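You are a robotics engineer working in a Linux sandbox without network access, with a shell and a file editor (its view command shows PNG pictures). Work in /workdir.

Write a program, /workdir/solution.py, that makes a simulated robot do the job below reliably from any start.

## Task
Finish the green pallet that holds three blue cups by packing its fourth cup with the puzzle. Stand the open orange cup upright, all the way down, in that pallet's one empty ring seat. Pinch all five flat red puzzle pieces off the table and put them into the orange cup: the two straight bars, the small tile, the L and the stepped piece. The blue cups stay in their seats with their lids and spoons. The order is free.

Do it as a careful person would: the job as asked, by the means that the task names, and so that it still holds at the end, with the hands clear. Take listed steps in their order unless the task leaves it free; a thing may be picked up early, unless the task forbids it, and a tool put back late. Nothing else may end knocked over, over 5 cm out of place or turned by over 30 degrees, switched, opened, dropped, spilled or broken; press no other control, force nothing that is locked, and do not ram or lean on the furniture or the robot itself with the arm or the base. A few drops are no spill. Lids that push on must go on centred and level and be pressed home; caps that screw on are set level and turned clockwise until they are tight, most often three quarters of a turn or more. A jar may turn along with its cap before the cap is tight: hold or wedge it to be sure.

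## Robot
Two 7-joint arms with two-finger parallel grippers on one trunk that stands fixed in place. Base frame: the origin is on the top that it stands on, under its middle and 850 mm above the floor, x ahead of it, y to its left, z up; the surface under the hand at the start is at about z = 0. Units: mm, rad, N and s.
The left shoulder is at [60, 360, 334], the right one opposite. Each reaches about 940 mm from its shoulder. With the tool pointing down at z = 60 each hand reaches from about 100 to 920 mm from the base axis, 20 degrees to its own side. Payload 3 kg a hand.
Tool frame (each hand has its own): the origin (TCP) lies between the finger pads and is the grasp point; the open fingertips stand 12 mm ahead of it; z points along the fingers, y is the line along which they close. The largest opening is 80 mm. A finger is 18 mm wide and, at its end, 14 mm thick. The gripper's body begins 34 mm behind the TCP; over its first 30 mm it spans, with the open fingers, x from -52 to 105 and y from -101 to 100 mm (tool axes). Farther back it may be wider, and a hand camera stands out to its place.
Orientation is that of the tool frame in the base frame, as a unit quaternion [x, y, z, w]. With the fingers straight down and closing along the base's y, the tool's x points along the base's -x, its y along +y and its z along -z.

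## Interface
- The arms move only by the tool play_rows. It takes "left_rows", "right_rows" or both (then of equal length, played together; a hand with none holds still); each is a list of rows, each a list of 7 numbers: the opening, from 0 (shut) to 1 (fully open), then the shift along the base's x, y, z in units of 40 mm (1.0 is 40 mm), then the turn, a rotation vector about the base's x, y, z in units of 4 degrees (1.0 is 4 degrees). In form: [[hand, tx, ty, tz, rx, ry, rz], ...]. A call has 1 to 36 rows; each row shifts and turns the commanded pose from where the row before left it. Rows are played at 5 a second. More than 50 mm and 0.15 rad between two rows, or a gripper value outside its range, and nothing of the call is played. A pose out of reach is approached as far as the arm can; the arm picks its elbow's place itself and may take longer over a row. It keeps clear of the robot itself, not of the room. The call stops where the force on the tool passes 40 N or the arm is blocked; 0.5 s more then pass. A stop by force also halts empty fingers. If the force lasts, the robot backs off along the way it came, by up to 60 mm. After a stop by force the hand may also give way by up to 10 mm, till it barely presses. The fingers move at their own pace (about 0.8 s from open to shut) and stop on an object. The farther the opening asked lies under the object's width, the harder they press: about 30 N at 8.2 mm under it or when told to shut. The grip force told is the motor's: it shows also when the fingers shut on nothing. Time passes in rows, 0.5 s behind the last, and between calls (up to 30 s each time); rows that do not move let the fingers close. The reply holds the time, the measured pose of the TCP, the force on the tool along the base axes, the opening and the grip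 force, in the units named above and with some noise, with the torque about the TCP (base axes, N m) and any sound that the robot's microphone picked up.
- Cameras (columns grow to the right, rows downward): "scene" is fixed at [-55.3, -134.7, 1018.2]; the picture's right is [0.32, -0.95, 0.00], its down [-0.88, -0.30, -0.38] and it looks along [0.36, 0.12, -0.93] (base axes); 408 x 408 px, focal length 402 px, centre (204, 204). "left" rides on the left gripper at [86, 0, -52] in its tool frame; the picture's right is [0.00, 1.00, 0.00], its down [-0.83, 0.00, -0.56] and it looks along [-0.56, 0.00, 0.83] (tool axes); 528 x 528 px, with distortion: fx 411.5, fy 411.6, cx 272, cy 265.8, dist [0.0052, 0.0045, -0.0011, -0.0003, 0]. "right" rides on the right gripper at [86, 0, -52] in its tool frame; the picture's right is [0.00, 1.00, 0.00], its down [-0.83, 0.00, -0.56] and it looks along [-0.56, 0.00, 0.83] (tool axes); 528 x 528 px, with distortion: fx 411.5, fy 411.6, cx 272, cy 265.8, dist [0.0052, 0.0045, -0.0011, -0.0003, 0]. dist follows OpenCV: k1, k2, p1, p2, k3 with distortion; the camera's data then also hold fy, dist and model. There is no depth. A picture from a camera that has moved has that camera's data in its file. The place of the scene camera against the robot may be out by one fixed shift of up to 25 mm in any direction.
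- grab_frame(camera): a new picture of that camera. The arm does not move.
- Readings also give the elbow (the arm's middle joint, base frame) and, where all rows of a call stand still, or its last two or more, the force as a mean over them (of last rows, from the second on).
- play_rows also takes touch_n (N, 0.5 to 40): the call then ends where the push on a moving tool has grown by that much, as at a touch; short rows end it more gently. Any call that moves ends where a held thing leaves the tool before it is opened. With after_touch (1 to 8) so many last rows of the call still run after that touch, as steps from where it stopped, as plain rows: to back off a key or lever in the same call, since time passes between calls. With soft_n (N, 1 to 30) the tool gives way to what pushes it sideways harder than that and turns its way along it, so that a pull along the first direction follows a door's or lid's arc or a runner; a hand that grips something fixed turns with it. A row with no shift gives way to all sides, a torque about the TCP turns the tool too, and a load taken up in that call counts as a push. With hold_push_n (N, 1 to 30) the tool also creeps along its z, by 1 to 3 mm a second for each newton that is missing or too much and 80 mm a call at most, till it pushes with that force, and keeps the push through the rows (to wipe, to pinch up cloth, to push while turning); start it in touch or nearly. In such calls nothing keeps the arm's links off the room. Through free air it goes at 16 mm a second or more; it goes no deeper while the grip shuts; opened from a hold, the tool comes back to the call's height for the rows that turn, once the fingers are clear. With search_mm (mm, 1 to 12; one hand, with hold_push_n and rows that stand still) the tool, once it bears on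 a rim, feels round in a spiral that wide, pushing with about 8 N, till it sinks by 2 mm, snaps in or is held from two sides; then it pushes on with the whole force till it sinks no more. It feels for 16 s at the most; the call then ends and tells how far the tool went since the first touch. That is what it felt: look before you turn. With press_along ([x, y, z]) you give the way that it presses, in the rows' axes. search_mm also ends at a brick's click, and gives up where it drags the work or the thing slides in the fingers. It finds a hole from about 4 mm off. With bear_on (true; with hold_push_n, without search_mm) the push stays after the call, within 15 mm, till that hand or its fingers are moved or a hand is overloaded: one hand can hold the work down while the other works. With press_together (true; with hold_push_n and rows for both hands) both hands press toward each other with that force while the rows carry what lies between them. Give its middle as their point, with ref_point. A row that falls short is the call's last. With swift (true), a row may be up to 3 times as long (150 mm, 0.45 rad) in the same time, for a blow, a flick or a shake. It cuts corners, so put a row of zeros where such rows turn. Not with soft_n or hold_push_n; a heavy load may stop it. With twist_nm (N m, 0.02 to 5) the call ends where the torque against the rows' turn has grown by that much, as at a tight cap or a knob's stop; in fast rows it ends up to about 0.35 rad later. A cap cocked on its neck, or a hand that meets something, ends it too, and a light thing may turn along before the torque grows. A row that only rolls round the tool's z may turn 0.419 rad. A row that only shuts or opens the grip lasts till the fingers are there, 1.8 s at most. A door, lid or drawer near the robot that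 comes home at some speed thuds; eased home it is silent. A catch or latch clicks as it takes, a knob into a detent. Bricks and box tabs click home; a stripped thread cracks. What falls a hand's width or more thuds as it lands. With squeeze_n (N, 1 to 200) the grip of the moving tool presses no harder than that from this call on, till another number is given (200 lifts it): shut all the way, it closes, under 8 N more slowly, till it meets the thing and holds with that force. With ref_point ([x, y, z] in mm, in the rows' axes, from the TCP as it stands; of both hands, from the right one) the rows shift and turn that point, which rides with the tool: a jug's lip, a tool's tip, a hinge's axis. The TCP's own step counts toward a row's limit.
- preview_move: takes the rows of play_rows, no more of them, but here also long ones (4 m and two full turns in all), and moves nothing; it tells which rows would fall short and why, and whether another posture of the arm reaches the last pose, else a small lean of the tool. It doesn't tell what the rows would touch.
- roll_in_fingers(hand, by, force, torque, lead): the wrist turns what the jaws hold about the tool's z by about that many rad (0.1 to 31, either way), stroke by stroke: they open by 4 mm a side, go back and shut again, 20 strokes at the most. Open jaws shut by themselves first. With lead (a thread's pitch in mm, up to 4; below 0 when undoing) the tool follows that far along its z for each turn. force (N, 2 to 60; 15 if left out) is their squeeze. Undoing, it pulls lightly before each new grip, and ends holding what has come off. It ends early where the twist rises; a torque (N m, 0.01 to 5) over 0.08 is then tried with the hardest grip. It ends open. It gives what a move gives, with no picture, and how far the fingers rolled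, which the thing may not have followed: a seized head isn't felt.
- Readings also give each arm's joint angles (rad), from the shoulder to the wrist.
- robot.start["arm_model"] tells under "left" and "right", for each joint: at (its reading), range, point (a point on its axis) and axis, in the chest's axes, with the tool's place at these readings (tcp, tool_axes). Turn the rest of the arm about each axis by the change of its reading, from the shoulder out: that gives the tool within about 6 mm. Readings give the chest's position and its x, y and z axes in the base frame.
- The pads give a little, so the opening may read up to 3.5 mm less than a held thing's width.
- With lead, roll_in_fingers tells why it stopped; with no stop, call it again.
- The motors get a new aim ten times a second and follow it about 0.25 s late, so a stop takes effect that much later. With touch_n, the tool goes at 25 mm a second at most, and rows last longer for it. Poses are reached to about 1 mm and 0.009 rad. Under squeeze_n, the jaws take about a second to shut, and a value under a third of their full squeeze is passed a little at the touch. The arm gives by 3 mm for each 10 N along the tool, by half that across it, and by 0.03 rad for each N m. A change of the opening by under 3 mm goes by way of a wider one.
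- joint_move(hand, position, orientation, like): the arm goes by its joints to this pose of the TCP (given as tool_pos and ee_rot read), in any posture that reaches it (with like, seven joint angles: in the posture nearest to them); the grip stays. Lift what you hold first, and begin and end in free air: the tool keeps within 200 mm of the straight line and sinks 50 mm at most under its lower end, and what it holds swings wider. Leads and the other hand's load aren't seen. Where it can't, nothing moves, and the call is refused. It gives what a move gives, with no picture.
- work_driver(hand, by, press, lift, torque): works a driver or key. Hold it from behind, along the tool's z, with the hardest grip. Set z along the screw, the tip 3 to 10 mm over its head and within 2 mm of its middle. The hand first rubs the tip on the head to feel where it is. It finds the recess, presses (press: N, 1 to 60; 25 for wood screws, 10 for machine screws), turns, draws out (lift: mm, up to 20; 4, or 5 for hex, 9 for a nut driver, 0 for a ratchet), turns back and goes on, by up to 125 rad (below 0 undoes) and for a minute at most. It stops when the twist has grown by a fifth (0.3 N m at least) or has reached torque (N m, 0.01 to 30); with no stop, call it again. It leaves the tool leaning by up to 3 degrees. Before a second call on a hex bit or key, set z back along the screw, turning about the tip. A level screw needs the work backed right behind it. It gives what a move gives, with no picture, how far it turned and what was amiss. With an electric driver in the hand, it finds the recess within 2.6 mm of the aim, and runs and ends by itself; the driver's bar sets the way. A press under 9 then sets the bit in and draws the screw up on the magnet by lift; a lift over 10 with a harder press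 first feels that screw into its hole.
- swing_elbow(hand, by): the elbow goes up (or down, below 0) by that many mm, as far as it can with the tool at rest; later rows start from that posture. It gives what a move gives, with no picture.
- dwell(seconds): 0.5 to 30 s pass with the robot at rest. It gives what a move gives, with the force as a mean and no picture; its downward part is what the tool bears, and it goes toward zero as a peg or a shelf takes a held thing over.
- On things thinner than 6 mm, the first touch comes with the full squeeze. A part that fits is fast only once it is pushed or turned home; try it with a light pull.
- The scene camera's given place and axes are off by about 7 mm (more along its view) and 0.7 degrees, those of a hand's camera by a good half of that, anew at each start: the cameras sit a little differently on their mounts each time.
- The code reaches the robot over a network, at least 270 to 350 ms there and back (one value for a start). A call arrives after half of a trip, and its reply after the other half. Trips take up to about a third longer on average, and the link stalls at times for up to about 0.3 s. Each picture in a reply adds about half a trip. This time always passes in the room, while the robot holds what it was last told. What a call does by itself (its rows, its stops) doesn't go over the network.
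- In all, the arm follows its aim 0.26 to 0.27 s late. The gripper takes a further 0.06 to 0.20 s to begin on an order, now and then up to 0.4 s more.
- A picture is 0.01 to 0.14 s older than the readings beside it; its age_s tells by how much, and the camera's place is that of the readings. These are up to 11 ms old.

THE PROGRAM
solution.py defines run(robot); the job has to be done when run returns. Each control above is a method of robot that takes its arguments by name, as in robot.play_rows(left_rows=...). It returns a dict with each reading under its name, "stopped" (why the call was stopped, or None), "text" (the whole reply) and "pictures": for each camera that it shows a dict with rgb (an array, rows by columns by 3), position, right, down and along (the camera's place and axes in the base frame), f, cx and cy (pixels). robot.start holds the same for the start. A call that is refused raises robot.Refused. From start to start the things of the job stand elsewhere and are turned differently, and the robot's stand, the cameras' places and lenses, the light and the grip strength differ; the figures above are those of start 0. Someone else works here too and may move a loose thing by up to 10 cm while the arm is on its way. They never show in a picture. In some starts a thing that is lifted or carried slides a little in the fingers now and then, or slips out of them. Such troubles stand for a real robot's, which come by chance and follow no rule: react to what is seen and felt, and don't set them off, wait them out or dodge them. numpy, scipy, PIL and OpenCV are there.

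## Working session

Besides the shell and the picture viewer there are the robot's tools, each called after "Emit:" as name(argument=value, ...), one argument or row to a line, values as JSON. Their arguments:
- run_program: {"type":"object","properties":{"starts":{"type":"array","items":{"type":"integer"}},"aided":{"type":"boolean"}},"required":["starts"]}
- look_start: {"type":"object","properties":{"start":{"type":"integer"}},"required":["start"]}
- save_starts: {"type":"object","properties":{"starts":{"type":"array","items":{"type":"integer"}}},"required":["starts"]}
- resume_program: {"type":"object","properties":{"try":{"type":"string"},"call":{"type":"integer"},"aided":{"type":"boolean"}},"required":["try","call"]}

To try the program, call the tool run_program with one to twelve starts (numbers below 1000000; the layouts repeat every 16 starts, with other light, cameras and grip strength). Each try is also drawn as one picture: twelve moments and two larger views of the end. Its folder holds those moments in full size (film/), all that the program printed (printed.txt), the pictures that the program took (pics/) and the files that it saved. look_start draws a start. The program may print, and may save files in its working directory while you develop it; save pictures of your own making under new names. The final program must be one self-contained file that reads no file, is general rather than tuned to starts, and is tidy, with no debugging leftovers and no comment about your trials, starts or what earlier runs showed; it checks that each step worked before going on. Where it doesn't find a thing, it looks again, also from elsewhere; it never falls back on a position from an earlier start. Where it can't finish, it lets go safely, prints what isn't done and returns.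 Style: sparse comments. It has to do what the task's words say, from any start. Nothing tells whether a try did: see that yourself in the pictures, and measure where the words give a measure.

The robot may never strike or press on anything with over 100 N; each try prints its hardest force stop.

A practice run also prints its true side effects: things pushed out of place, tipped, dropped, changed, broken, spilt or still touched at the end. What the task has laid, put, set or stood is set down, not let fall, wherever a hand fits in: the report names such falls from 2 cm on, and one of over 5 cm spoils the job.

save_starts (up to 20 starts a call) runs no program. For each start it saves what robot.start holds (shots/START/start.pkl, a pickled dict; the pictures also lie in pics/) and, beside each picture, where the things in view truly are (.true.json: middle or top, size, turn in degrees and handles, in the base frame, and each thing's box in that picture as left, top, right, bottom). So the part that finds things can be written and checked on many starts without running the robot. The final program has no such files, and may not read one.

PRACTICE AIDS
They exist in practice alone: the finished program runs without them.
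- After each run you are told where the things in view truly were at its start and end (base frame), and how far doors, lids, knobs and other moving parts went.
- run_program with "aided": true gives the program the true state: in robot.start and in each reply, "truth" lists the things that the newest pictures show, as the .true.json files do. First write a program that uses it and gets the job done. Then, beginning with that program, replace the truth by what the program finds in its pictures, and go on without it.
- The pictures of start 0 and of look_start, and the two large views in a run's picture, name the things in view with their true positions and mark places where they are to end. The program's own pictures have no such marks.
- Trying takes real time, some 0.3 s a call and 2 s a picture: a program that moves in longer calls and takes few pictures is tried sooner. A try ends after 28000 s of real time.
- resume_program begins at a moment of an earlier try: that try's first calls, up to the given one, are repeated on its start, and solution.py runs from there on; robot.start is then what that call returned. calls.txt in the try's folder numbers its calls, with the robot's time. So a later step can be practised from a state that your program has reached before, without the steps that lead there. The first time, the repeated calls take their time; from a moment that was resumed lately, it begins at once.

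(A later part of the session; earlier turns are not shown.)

View /workdir/tmp/sc0.png

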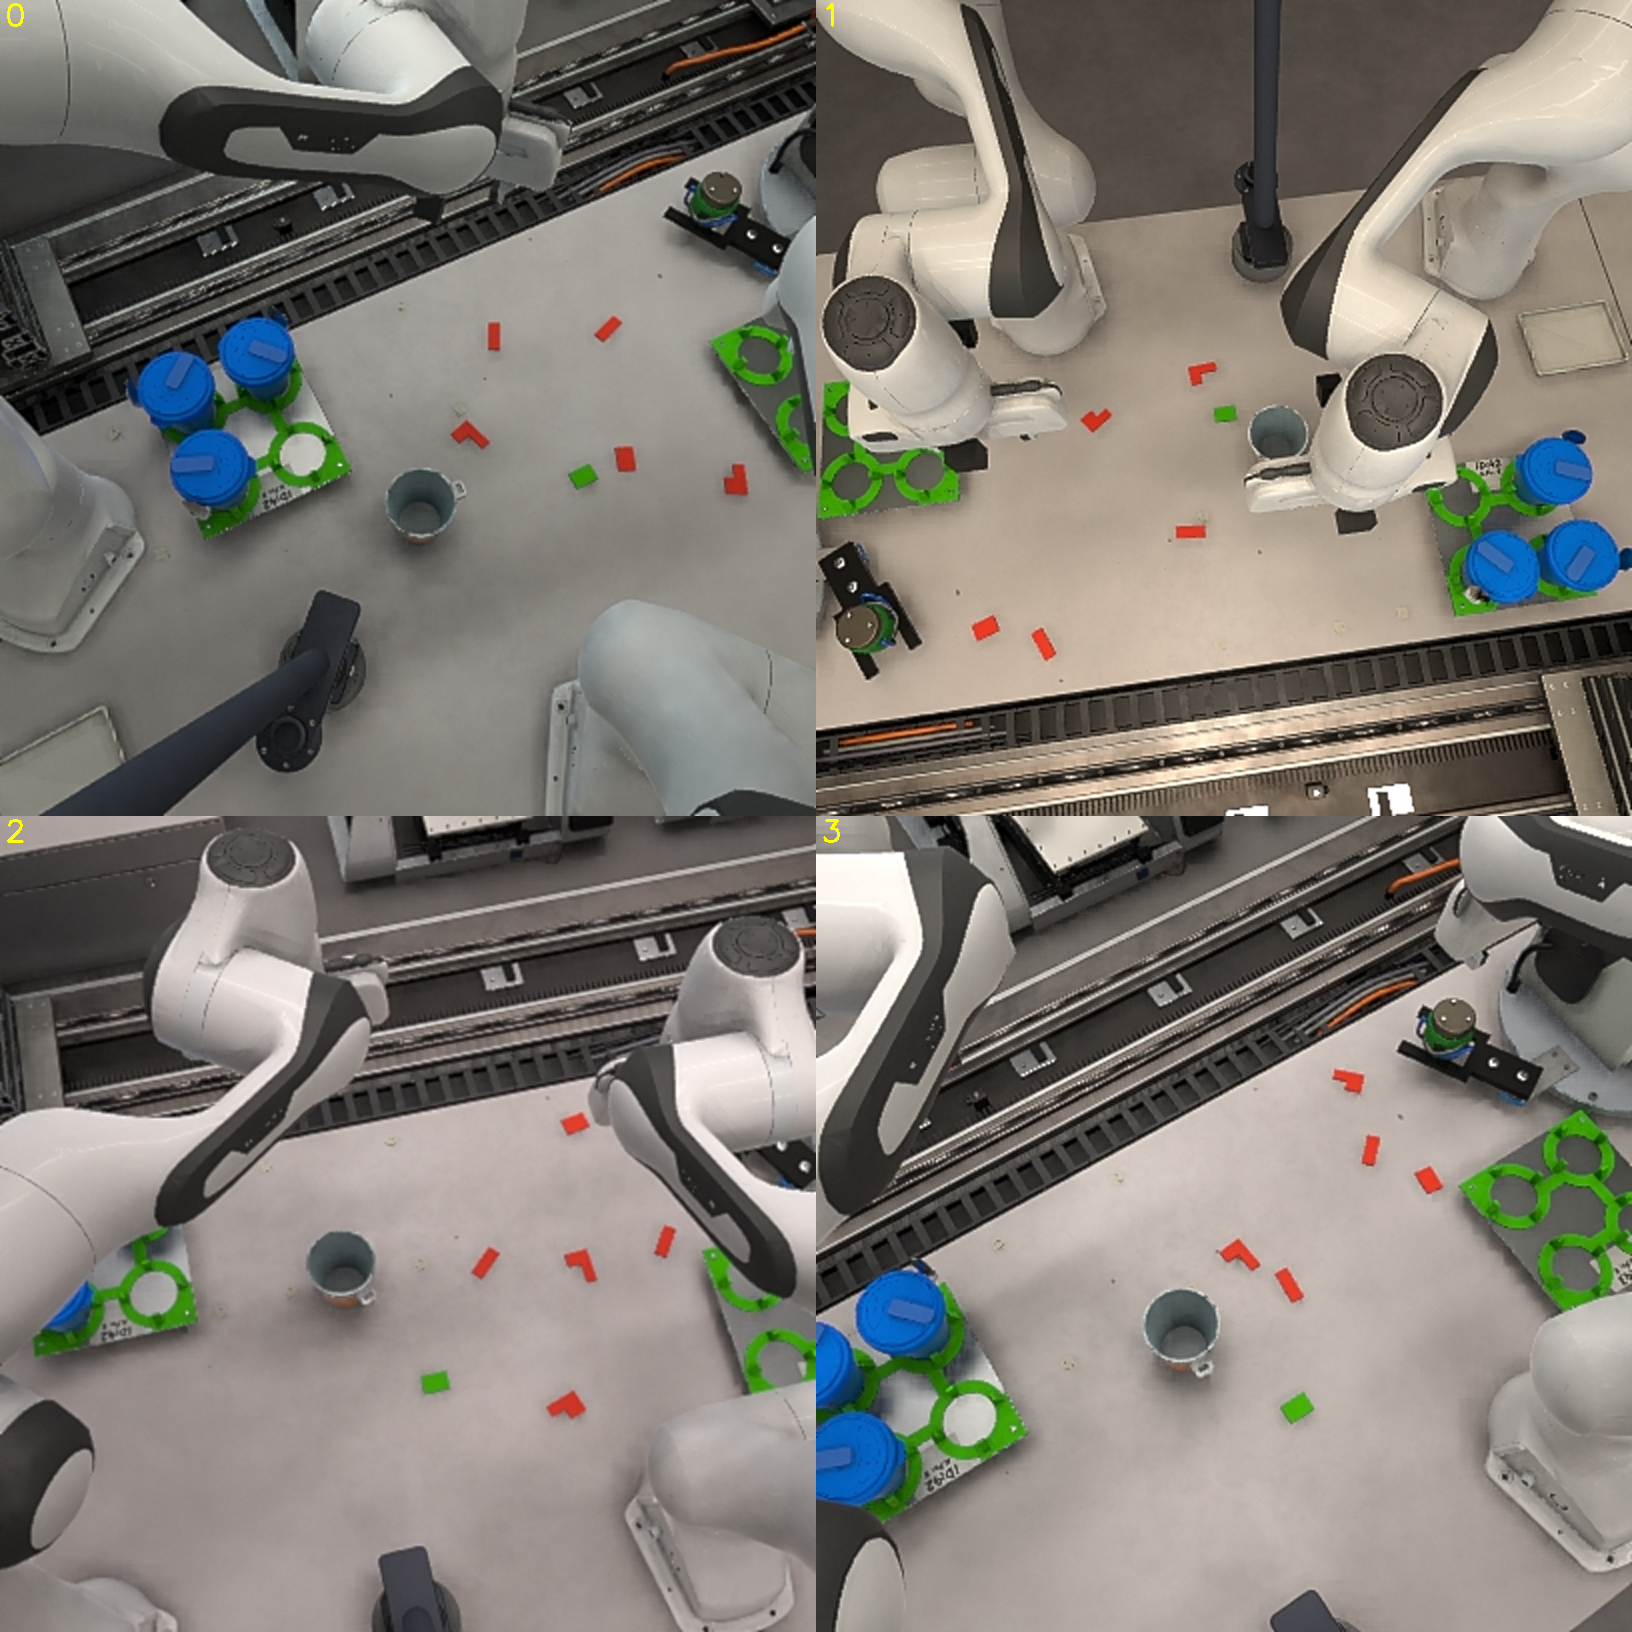

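View /workdir/tmp/sc1.png

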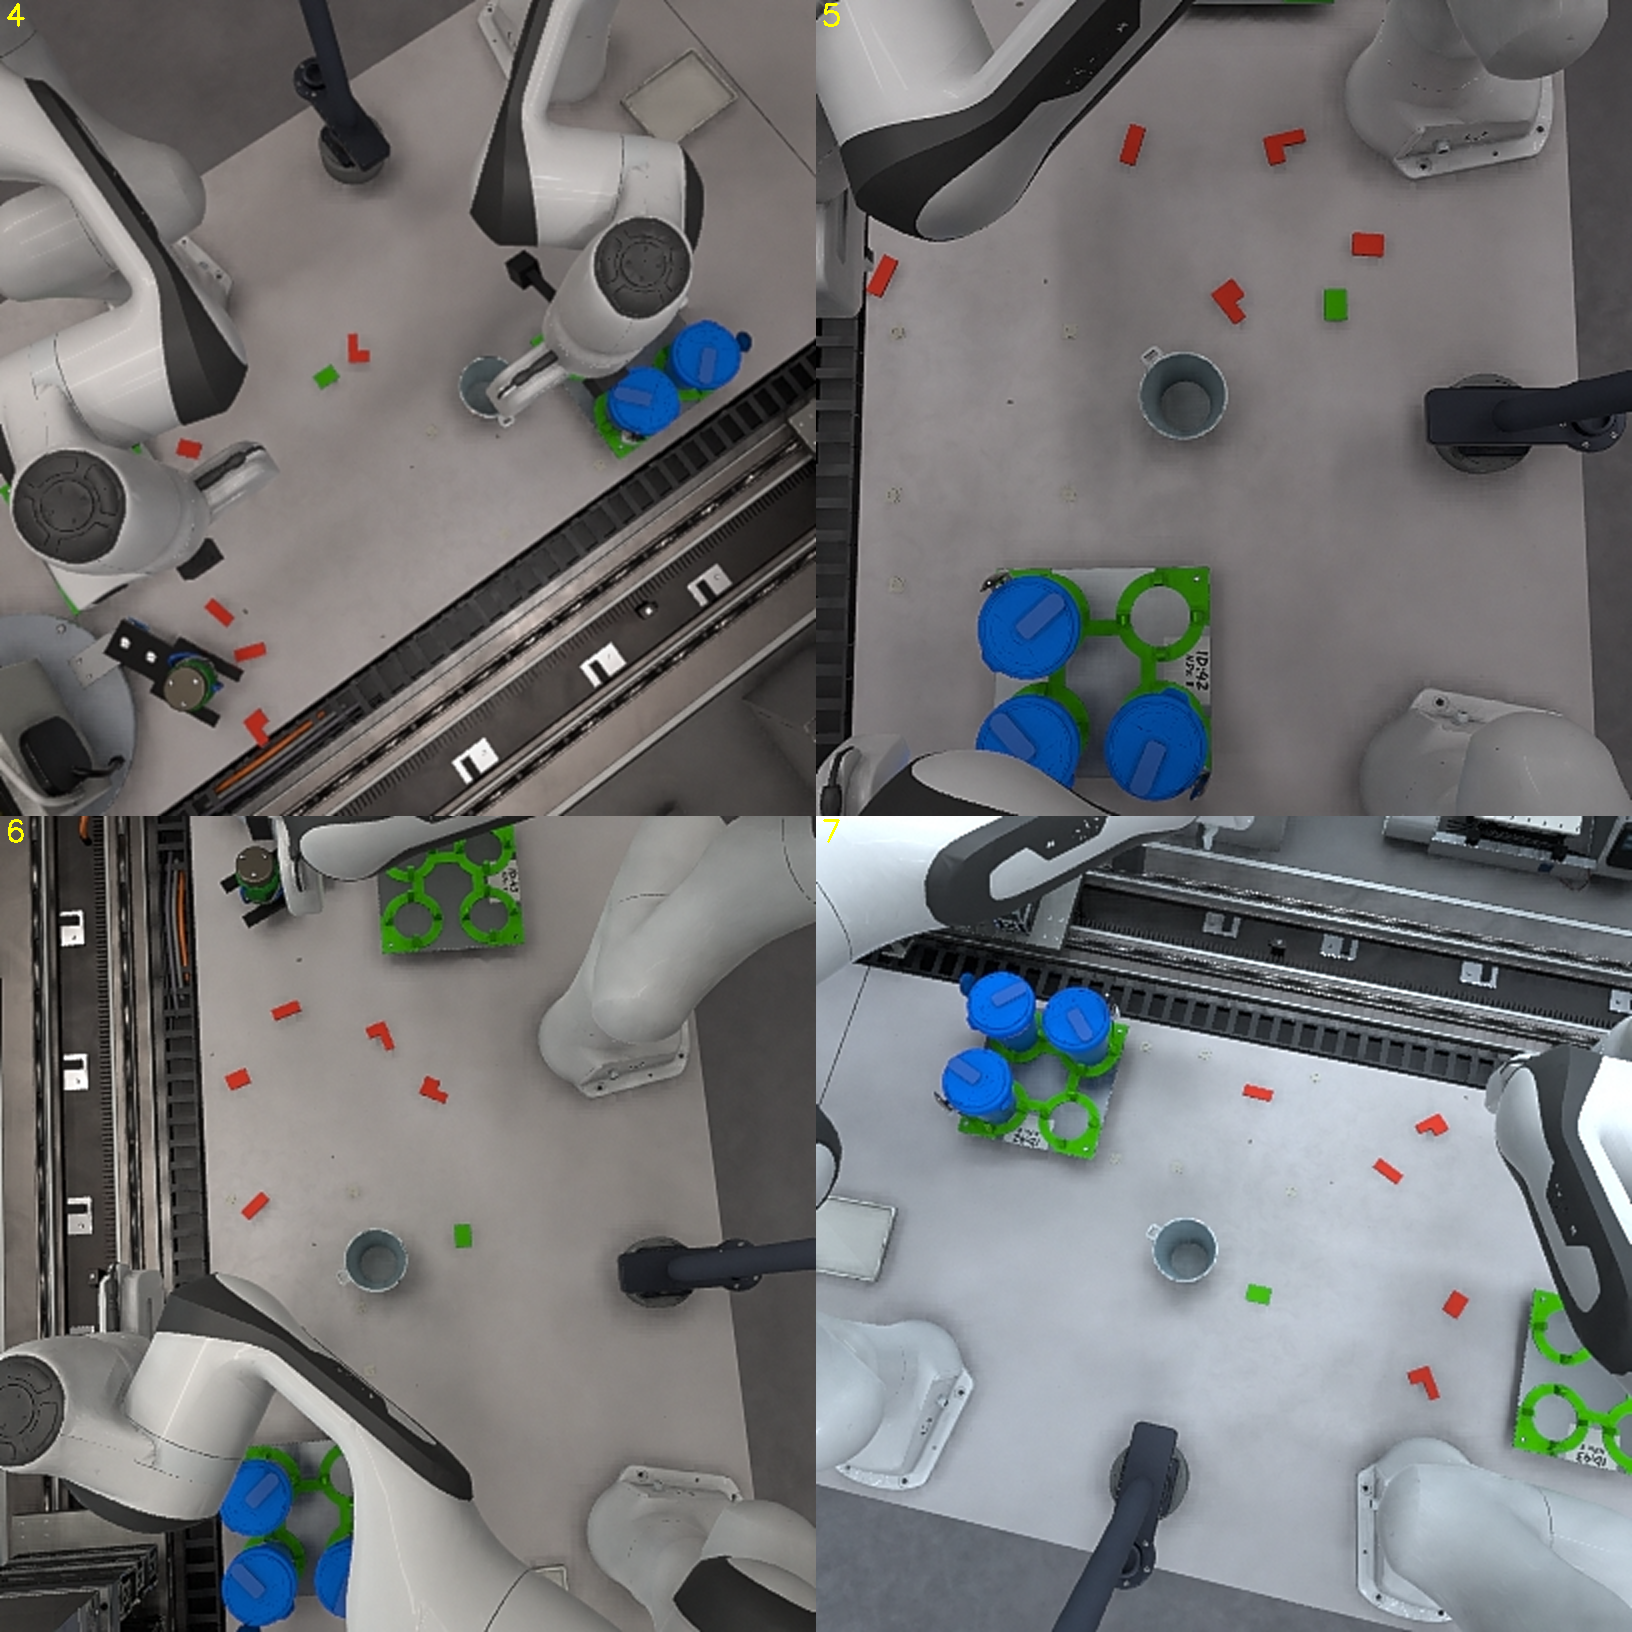

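View /workdir/tmp/sc2.png

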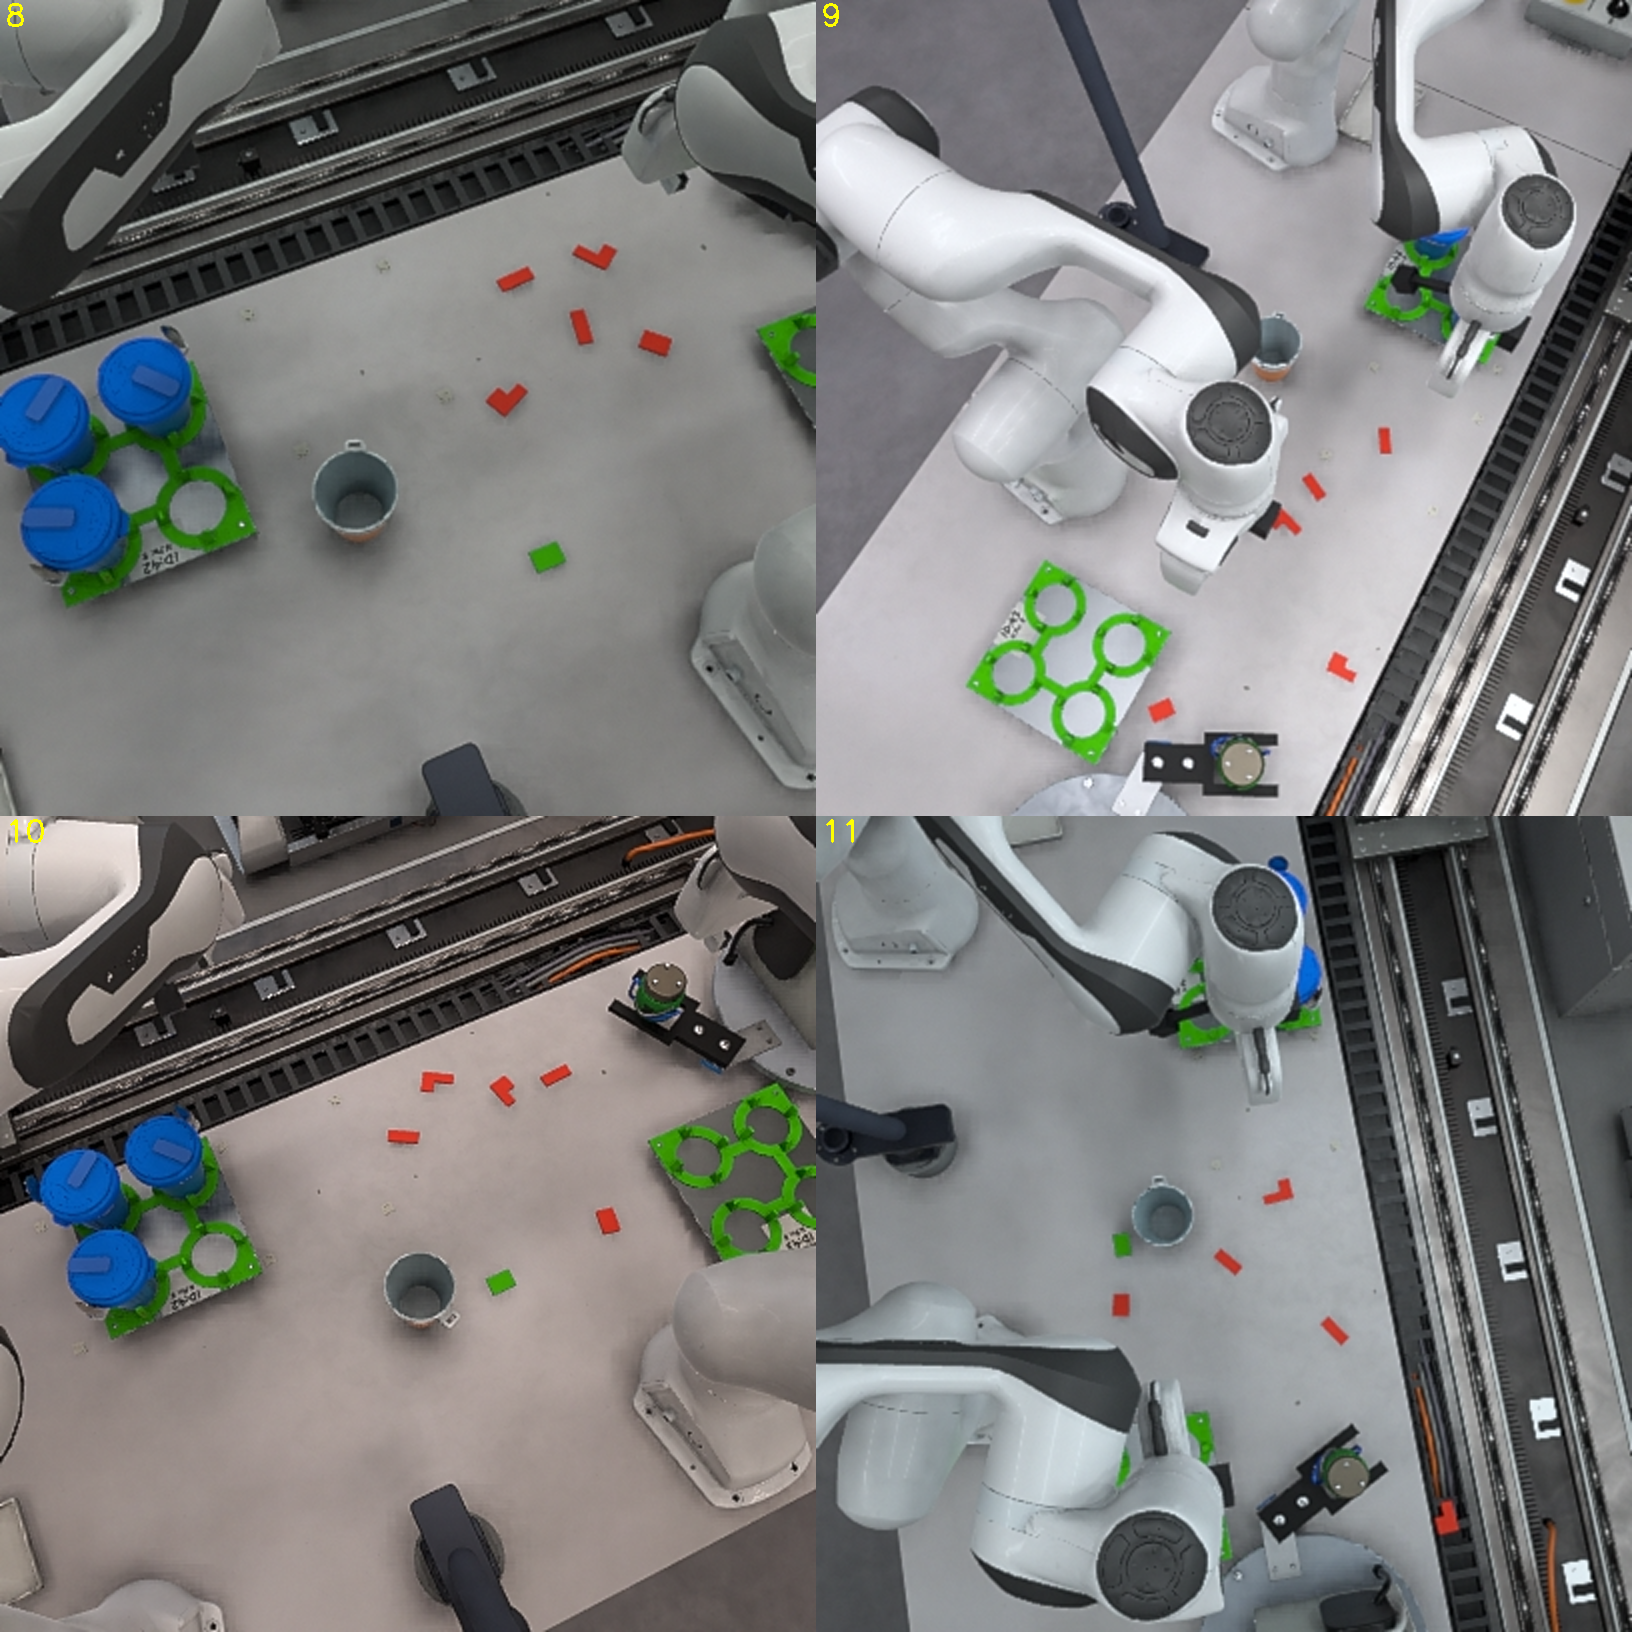

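View /workdir/tmp/sc3.png

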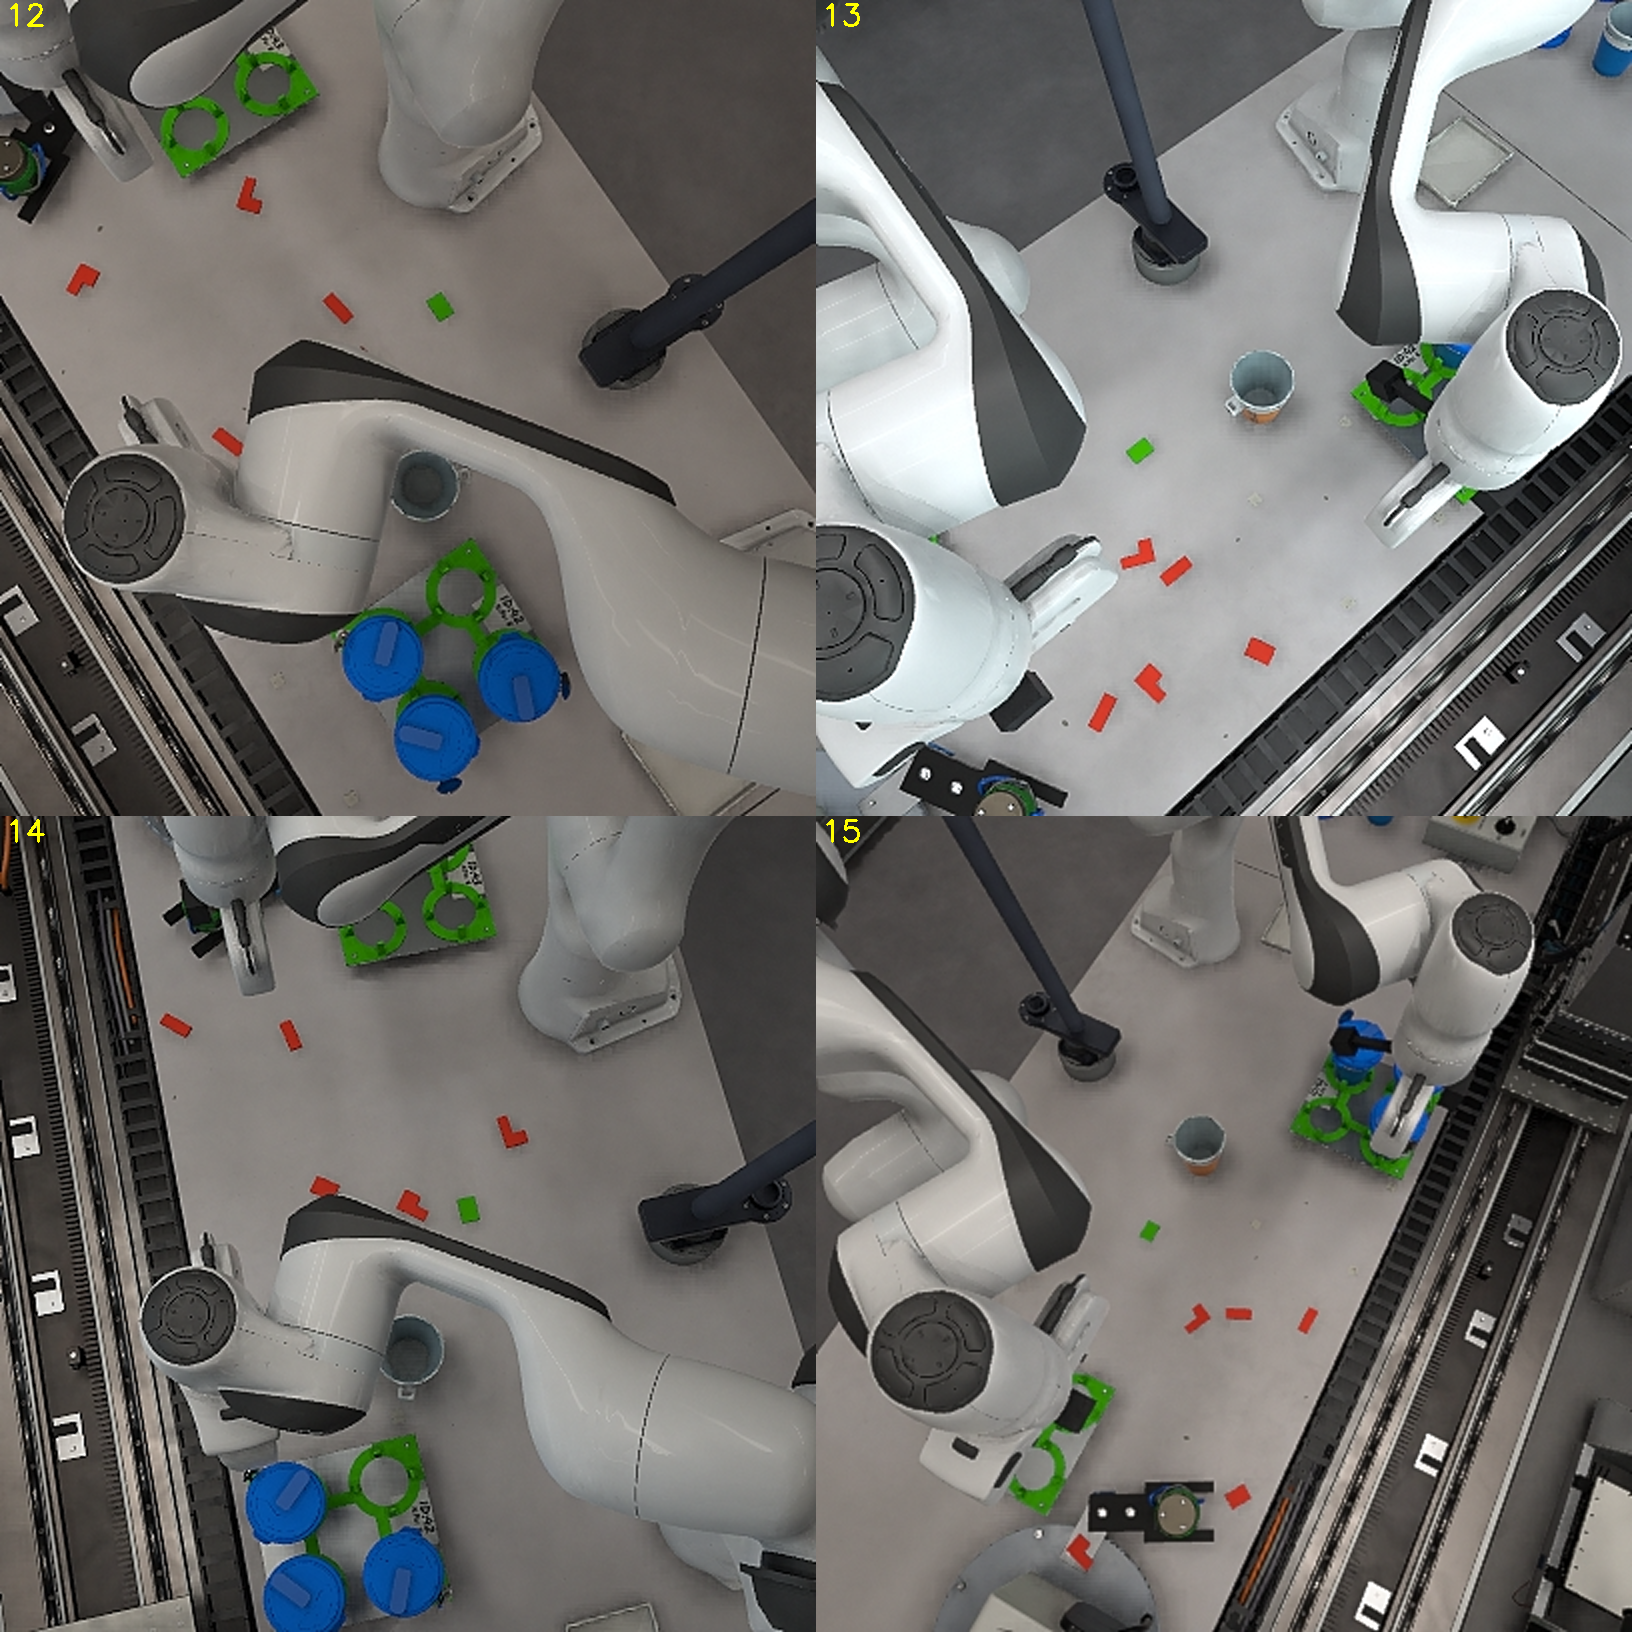

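```bash
cd /workdir; python3 -c "
import pickle, numpy as np, json
for i in range(16):
    s=pickle.load(open(f'shots/{i}/start.pkl','rb'))
    t=json.load(open(f'shots/{i}/pics/000_scene.true.json'))
    print('==',i,'L',s['left_tool_pos'],'R',s['right_tool_pos'],'cam',s['pictures']['scene']['position'], s['pictures']['scene']['f'], s['pictures']['left']['f'])
    o=[]
    for h in t['things']:
        n=h['name']
        if n in('lid stopper',): continue
        c=h.get('centre',h.get('top'))
        if n=='cup' and c[2]>60: continue
        o.append('%s(%d,%d,%d|%d)'%(n.replace('puzzle','').replace('piece','').replace('loaded pallet','').replace(' ','')[:14],*c,h['yaw']))
    print('  ',' '.join(o))
"
```

```text
== 0 L [485.2, 8.7, 336.0] R [397.1, -402.4, 353.2] cam [ -55.3 -134.7 1018.2] 402.1 411.5
   cup(215,-57,48|-48) frontrightseat(239,119,27|-45) L-shaped(339,-80,3|62) stepped(397,-428,3|-162) tile(378,-284,3|-159) bar(497,-67,3|-164) bar(562,-218,3|-25) coffeespoon(367,193,92|-21) cuplid(320,204,119|-9) cuppallet(569,-498,25|-45) tile(336,-237,3|-45) cuplid(242,275,119|119) cuplid(163,191,119|-174)
== 1 L [485.0, -6.6, 317.9] R [370.6, -378.1, 321.8] cam [ 659.3 -146.8 1079.9] 373.5 411.5
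   cup(349,-34,48|-4) frontrightseat(453,221,27|-90) L-shaped(198,-124,3|-86) stepped(248,-298,3|-54) tile(540,-478,3|108) bar(573,-398,3|-155) bar(445,-175,3|85) coffeespoon(596,183,92|-66) cuplid(570,224,119|-54) suctiontool(525,-608,60|-152) cuplid(450,325,119|141) cuppallet(250,-605,25|-90) tile(270,-99,3|-90)
== 2 L [544.3, 7.0, 391.3] R [410.5, -369.2, 342.4] cam [ -30.1   10.  1349.9] 560.5 411.5
   cup(411,-6,48|-152) frontrightseat(453,234,27|-90) L-shaped(376,-303,3|3) stepped(203,-235,3|-72) tile(577,-353,3|100) bar(409,-185,3|133) bar(386,-420,3|-36) coffeespoon(596,196,92|-66) suctiontool(525,-558,60|-152) cuplid(570,237,119|-54) cuppallet(250,-555,25|-90) cuplid(450,338,119|141)
== 3 L [642.4, 32.3, 384.8] R [465.2, -515.8, 335.0] cam [ 101.6   76.1 1023.8] 446.3 411.5
   cup(361,-57,48|176) frontrightseat(421,190,27|-90) L-shaped(429,-175,3|5) stepped(567,-439,3|-136) tile(389,-439,3|-7) bar(464,-402,3|133) bar(367,-207,3|-5) suctiontool(524,-558,60|-152) coffeespoon(564,152,92|-66) cuplid(538,193,119|-54) cuppallet(250,-555,25|-90) cuplid(533,298,119|74)
== 4 L [484.5, -27.1, 338.4] R [409.6, -433.3, 385.6] cam [ 564.3 -289.8 1155.9] 400.7 411.5
   cup(440,-63,48|-7) frontrightseat(453,86,27|-90) L-shaped(261,-169,3|-32) stepped(626,-584,3|-177) tile(244,-458,3|41) bar(465,-547,3|-165) bar(535,-541,3|70) cuplid(570,89,119|-54) coffeespoon(596,48,92|-66) cuplid(565,194,119|74) cuppallet(510,140,25|-90)
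== 5 L [486.2, 327.2, 363.2] R [538.4, -144.8, 322.4] cam [ 285.   78. 1034.] 508.4 411.5
   cup(310,-30,48|-52) frontrightseat(330,190,27|-90) L-shaped(195,-303,3|13) stepped(254,-134,3|-53) tile(110,-195,3|175) bar(624,-163,3|-114) bar(361,-306,3|-106) cuplid(442,298,119|74) coffeespoon(457,343,92|62) cuplid(447,193,119|-54) cuplid(328,294,119|141) coffeespoon(473,152,92|-66)
== 6 L [609.2, 69.4, 327.6] R [432.1, -489.9, 311.3] cam [ 368.3   15.2 1084. ] 371.7 411.5
   cup(404,-40,48|22) frontrightseat(453,245,27|-90) L-shaped(370,-383,3|-73) stepped(293,-297,3|-27) tile(587,-335,3|-161) bar(571,-142,3|-138) bar(509,-437,3|18) coffeespoon(596,207,92|-66) cuplid(570,248,119|-54) suctiontool(525,-608,60|-152) cuplid(565,353,119|74) cuppallet(250,-605,25|-90) cuplid(450,349,119|141)
== 7 L [678.8, 117.2, 372.5] R [466.7, -359.7, 313.7] cam [ 147.2  -54.3 1014.2] 364.3 411.5
   cup(298,26,48|72) frontrightseat(453,232,27|-90) L-shaped(198,-333,3|30) stepped(566,-285,3|-50) tile(316,-359,3|159) bar(564,-24,3|88) bar(486,-234,3|-116) coffeespoon(596,194,92|-66) cuplid(570,235,119|-54) suctiontool(525,-558,60|-152) cuplid(565,340,119|74) coffeespoon(580,386,92|62)
== 8 L [576.9, 37.1, 401.5] R [409.5, -389.9, 332.8] cam [  35.3   53.5 1007.7] 494.8 411.5
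   cup(340,-17,48|-20) frontrightseat(398,140,27|-90) L-shaped(527,-392,3|-143) stepped(398,-217,3|116) tile(393,-402,3|-134) bar(444,-333,3|169) bar(530,-289,3|-86) coffeespoon(541,102,92|-66) cuplid(515,143,119|-54) cuplid(510,248,119|74) suctiontool(525,-608,60|-152) cuplid(395,244,119|141)
== 9 L [480.9, -65.8, 362.8] R [340.9, -405.0, 409.5] cam [ 467.9 -615.7 1384.8] 476.5 411.5
   cup(229,-54,48|108) frontrightseat(366,140,27|-90) L-shaped(373,-283,3|161) stepped(542,-425,3|-176) tile(346,-601,3|-127) bar(446,-88,3|119) bar(384,-208,3|-29) coffeespoon(509,102,92|-66) cuplid(483,143,119|-54) cuplid(364,244,119|141) suctiontool(474,-608,60|-152) cuppallet(423,194,25|-90)
== 10 L [649.1, 40.1, 314.8] R [391.0, -483.9, 397.3] cam [ 58.5   2.2 969.6] 394.4 411.5
   cup(278,-89,48|-159) frontrightseat(453,127,27|-90) L-shaped(569,-245,3|57) stepped(516,-327,3|12) tile(285,-359,3|-11) bar(513,-166,3|61) bar(508,-402,3|-86) coffeespoon(596,89,92|-66) cuplid(570,130,119|-54) cuplid(565,235,119|74) coffeespoon(580,281,92|62) cuplid(450,231,119|141)
== 11 L [485.0, -11.2, 308.9] R [335.0, -475.7, 391.9] cam [ 411.5 -311.9 1223.8] 416.2 411.5
   cup(342,-169,48|88) frontrightseat(453,121,27|-90) L-shaped(509,-158,3|4) stepped(664,-660,-5|-86) tile(255,-285,3|-101) bar(420,-249,3|-49) bar(556,-374,3|124) coffeespoon(596,83,92|-66) cuplid(570,124,119|-54) cuplid(565,229,119|74) cuppallet(510,175,25|-90) coffeespoon(580,275,92|62) suctiontool(525,-558,60|-152)
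== 12 L [480.4, -68.6, 375.7] R [384.2, -441.5, 381.9] cam [ 351.5   -3.4 1118. ] 430.9 411.5
   cup(307,7,48|158) frontrightseat(347,140,27|-90) L-shaped(291,-444,3|41) stepped(540,-466,3|-148) bar(278,-252,3|100) bar(492,-181,3|109) coffeespoon(490,102,92|-66) cuplid(464,143,119|-54) suctiontool(525,-608,60|-152) cuplid(459,248,119|74) cuppallet(250,-605,25|-90) cuplid(344,244,119|141)
== 13 L [534.6, -70.0, 320.3] R [421.9, -459.2, 415.3] cam [ 558.2 -352.3 1012.4] 386.4 411.5
   cup(278,-65,48|-92) L-shaped(329,-321,3|64) stepped(470,-405,3|-172) tile(528,-280,3|-156) bar(381,-296,3|89) bar(455,-474,3|-67) coffeespoon(546,53,92|-66) cuplid(520,94,119|-54) cuplid(400,195,119|141) cuppallet(460,145,25|-90) suctiontool(475,-608,60|-152)
== 14 L [553.6, 105.1, 384.6] R [468.1, -341.2, 386.8] cam [ 420.1  261.9 1427.5] 560.5 411.5
   cup(392,98,48|74) frontrightseat(453,233,27|-90) L-shaped(186,-181,3|94) stepped(338,-107,3|-39) tile(450,-156,3|-36) bar(604,-430,3|137) bar(452,-381,3|-79) coffeespoon(596,195,92|-66) cuplid(570,236,119|-54) cuplid(565,341,119|74) cuplid(451,337,119|141) suctiontool(524,-558,60|-152)
== 15 L [564.8, -53.3, 368.1] R [376.5, -542.6, 416.3] cam [ 550.6 -537.9 1082.4] 334.6 411.5
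   cup(280,-95,48|-159) frontrightseat(453,71,27|-90) L-shaped(409,-346,3|63) stepped(430,-719,41|166) tile(594,-556,3|57) bar(576,-265,3|-92) bar(470,-307,3|24) coffeespoon(596,33,92|-66) cuplid(570,74,119|-54) cuplid(565,179,119|74) cuplid(451,175,119|141) suctiontool(524,-608,60|-152)
```

```bash
cd /workdir; python3 -c "
import pickle, numpy as np, cv2
for cam in ('left','right'):
  ims=[]
  for i in range(16):
    s=pickle.load(open(f'shots/{i}/start.pkl','rb'))
    im=s['pictures'][cam]['rgb'][:,:,::-1].copy()
    cv2.putText(im,str(i),(5,25),0,1,(0,255,255),2)
    ims.append(im)
  cv2.imwrite(f'tmp/{cam}all.png',cv2.resize(np.vstack([np.hstack(ims[4*k:4*k+4]) for k in range(4)]),None,fx=0.85,fy=0.85,interpolation=cv2.INTER_AREA))
import json
for i in (4,9,11,15):
    t=json.load(open(f'shots/{i}/pics/000_scene.true.json'))
    print(i)
    for h in t['things']:
        if 'puzzle' in h['name'] or 'suction' in h['name'] or 'pallet' in h['name']: print('  ',h)
"
```

```text
4
   {'name': 'loaded pallet front right seat', 'top': [453.0, 86.0, 27.0], 'size': [59.0, 59.0], 'yaw': -90.0}
   {'name': 'L-shaped puzzle piece', 'centre': [261.0, -169.0, 3.0], 'size': [45.0, 31.0, 6.0], 'yaw': -32.0, 'tilt': 0, 'foot_top_z': [0.0, 6.0], 'box': [174, 167, 185, 181]}
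   {'name': 'stepped puzzle piece', 'centre': [626.0, -584.0, 3.0], 'size': [42.0, 29.0, 6.0], 'yaw': -177.0, 'tilt': 0, 'foot_top_z': [0.0, 6.0], 'box': [122, 354, 135, 373]}
   {'name': 'puzzle tile', 'centre': [244.0, -458.0, 3.0], 'size': [34.0, 24.0, 6.0], 'yaw': 41.0, 'tilt': 0, 'foot_top_z': [0.0, 6.0], 'box': [88, 219, 101, 230]}
   {'name': 'puzzle bar', 'centre': [465.0, -547.0, 3.0], 'size': [43.0, 17.0, 6.0], 'yaw': -165.0, 'tilt': 0, 'foot_top_z': [0.0, 6.0], 'box': [102, 299, 117, 314]}
   {'name': 'puzzle bar', 'centre': [535.0, -541.0, 3.0], 'size': [43.0, 17.0, 6.0], 'yaw': 70.0, 'tilt': 0, 'foot_top_z': [0.0, 6.0], 'box': [117, 321, 133, 331]}
   {'name': 'cup pallet', 'centre': [510.0, 140.0, 25.0], 'size': [203.0, 213.0, 51.0], 'yaw': -90.0, 'tilt': 0, 'foot_top_z': [0.0, 51.0], 'box': [265, 157, 359, 230]}
9
   {'name': 'loaded pallet front right seat', 'top': [366.0, 140.0, 27.0], 'size': [59.0, 59.0], 'yaw': -90.0}
   {'name': 'L-shaped puzzle piece', 'centre': [373.0, -283.0, 3.0], 'size': [45.0, 31.0, 6.0], 'yaw': 161.0, 'tilt': 0, 'foot_top_z': [0.0, 6.0], 'box': [228, 254, 243, 268]}
   {'name': 'stepped puzzle piece', 'centre': [542.0, -425.0, 3.0], 'size': [42.0, 29.0, 6.0], 'yaw': -176.0, 'tilt': 0, 'foot_top_z': [0.0, 6.0], 'box': [255, 326, 270, 341]}
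   {'name': 'puzzle tile', 'centre': [346.0, -601.0, 3.0], 'size': [34.0, 24.0, 6.0], 'yaw': -127.0, 'tilt': 0, 'foot_top_z': [0.0, 6.0], 'box': [166, 349, 180, 362]}
   {'name': 'puzzle bar', 'centre': [446.0, -88.0, 3.0], 'size': [43.0, 17.0, 6.0], 'yaw': 119.0, 'tilt': 0, 'foot_top_z': [0.0, 6.0], 'box': [281, 214, 288, 227]}
   {'name': 'puzzle bar', 'centre': [384.0, -208.0, 3.0], 'size': [43.0, 17.0, 6.0], 'yaw': -29.0, 'tilt': 0, 'foot_top_z': [0.0, 6.0], 'box': [243, 236, 255, 251]}
   {'name': 'suction tool', 'centre': [474.0, -608.0, 60.0], 'size': [81.0, 66.0, 92.0], 'yaw': -152.0, 'tilt': 0, 'foot_top_z': [14.0, 106.0], 'box': [197, 367, 227, 395]}
   {'name': 'cup pallet', 'centre': [423.0, 194.0, 25.0], 'size': [203.0, 213.0, 51.0], 'yaw': -90.0, 'tilt': 0, 'foot_top_z': [0.0, 51.0], 'box': [274, 118, 342, 183]}
11
   {'name': 'loaded pallet front right seat', 'top': [453.0, 121.0, 27.0], 'size': [59.0, 59.0], 'yaw': -90.0}
   {'name': 'L-shaped puzzle piece', 'centre': [509.0, -158.0, 3.0], 'size': [45.0, 31.0, 6.0], 'yaw': 4.0, 'tilt': 0, 'foot_top_z': [0.0, 6.0], 'box': [223, 181, 239, 194]}
   {'name': 'stepped puzzle piece', 'centre': [664.0, -660.0, -5.0], 'size': [42.0, 29.0, 6.0], 'yaw': -86.0, 'tilt': 0, 'foot_top_z': [-8.0, -2.0], 'box': [309, 342, 321, 359]}
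   {'name': 'puzzle tile', 'centre': [255.0, -285.0, 3.0], 'size': [34.0, 24.0, 6.0], 'yaw': -101.0, 'tilt': 0, 'foot_top_z': [0.0, 6.0], 'box': [148, 239, 157, 250]}
   {'name': 'puzzle bar', 'centre': [420.0, -249.0, 3.0], 'size': [43.0, 17.0, 6.0], 'yaw': -49.0, 'tilt': 0, 'foot_top_z': [0.0, 6.0], 'box': [199, 216, 213, 230]}
   {'name': 'puzzle bar', 'centre': [556.0, -374.0, 3.0], 'size': [43.0, 17.0, 6.0], 'yaw': 124.0, 'tilt': 0, 'foot_top_z': [0.0, 6.0], 'box': [252, 250, 267, 265]}
   {'name': 'cup pallet', 'centre': [510.0, 175.0, 25.0], 'size': [203.0, 213.0, 51.0], 'yaw': -90.0, 'tilt': 0, 'foot_top_z': [0.0, 51.0], 'box': [178, 59, 253, 117]}
   {'name': 'suction tool', 'centre': [525.0, -558.0, 60.0], 'size': [81.0, 66.0, 92.0], 'yaw': -152.0, 'tilt': 0, 'foot_top_z': [14.0, 106.0], 'box': [248, 314, 277, 342]}
15
   {'name': 'loaded pallet front right seat', 'top': [453.0, 71.0, 27.0], 'size': [59.0, 59.0], 'yaw': -90.0}
   {'name': 'L-shaped puzzle piece', 'centre': [409.0, -346.0, 3.0], 'size': [45.0, 31.0, 6.0], 'yaw': 63.0, 'tilt': 0, 'foot_top_z': [0.0, 6.0], 'box': [184, 244, 197, 259]}
   {'name': 'stepped puzzle piece', 'centre': [430.0, -719.0, 41.0], 'size': [42.0, 29.0, 6.0], 'yaw': 166.0, 'tilt': 0, 'foot_top_z': [38.0, 44.0], 'box': [125, 359, 139, 377]}
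   {'name': 'puzzle tile', 'centre': [594.0, -556.0, 3.0], 'size': [34.0, 24.0, 6.0], 'yaw': 57.0, 'tilt': 0, 'foot_top_z': [0.0, 6.0], 'box': [204, 334, 218, 347]}
   {'name': 'puzzle bar', 'centre': [576.0, -265.0, 3.0], 'size': [43.0, 17.0, 6.0], 'yaw': -92.0, 'tilt': 0, 'foot_top_z': [0.0, 6.0], 'box': [241, 246, 251, 259]}
   {'name': 'puzzle bar', 'centre': [470.0, -307.0, 3.0], 'size': [43.0, 17.0, 6.0], 'yaw': 24.0, 'tilt': 0, 'foot_top_z': [0.0, 6.0], 'box': [205, 246, 218, 252]}
   {'name': 'suction tool', 'centre': [524.0, -608.0, 60.0], 'size': [81.0, 66.0, 92.0], 'yaw': -152.0, 'tilt': 0, 'foot_top_z': [14.0, 106.0], 'box': [167, 334, 195, 361]}
```

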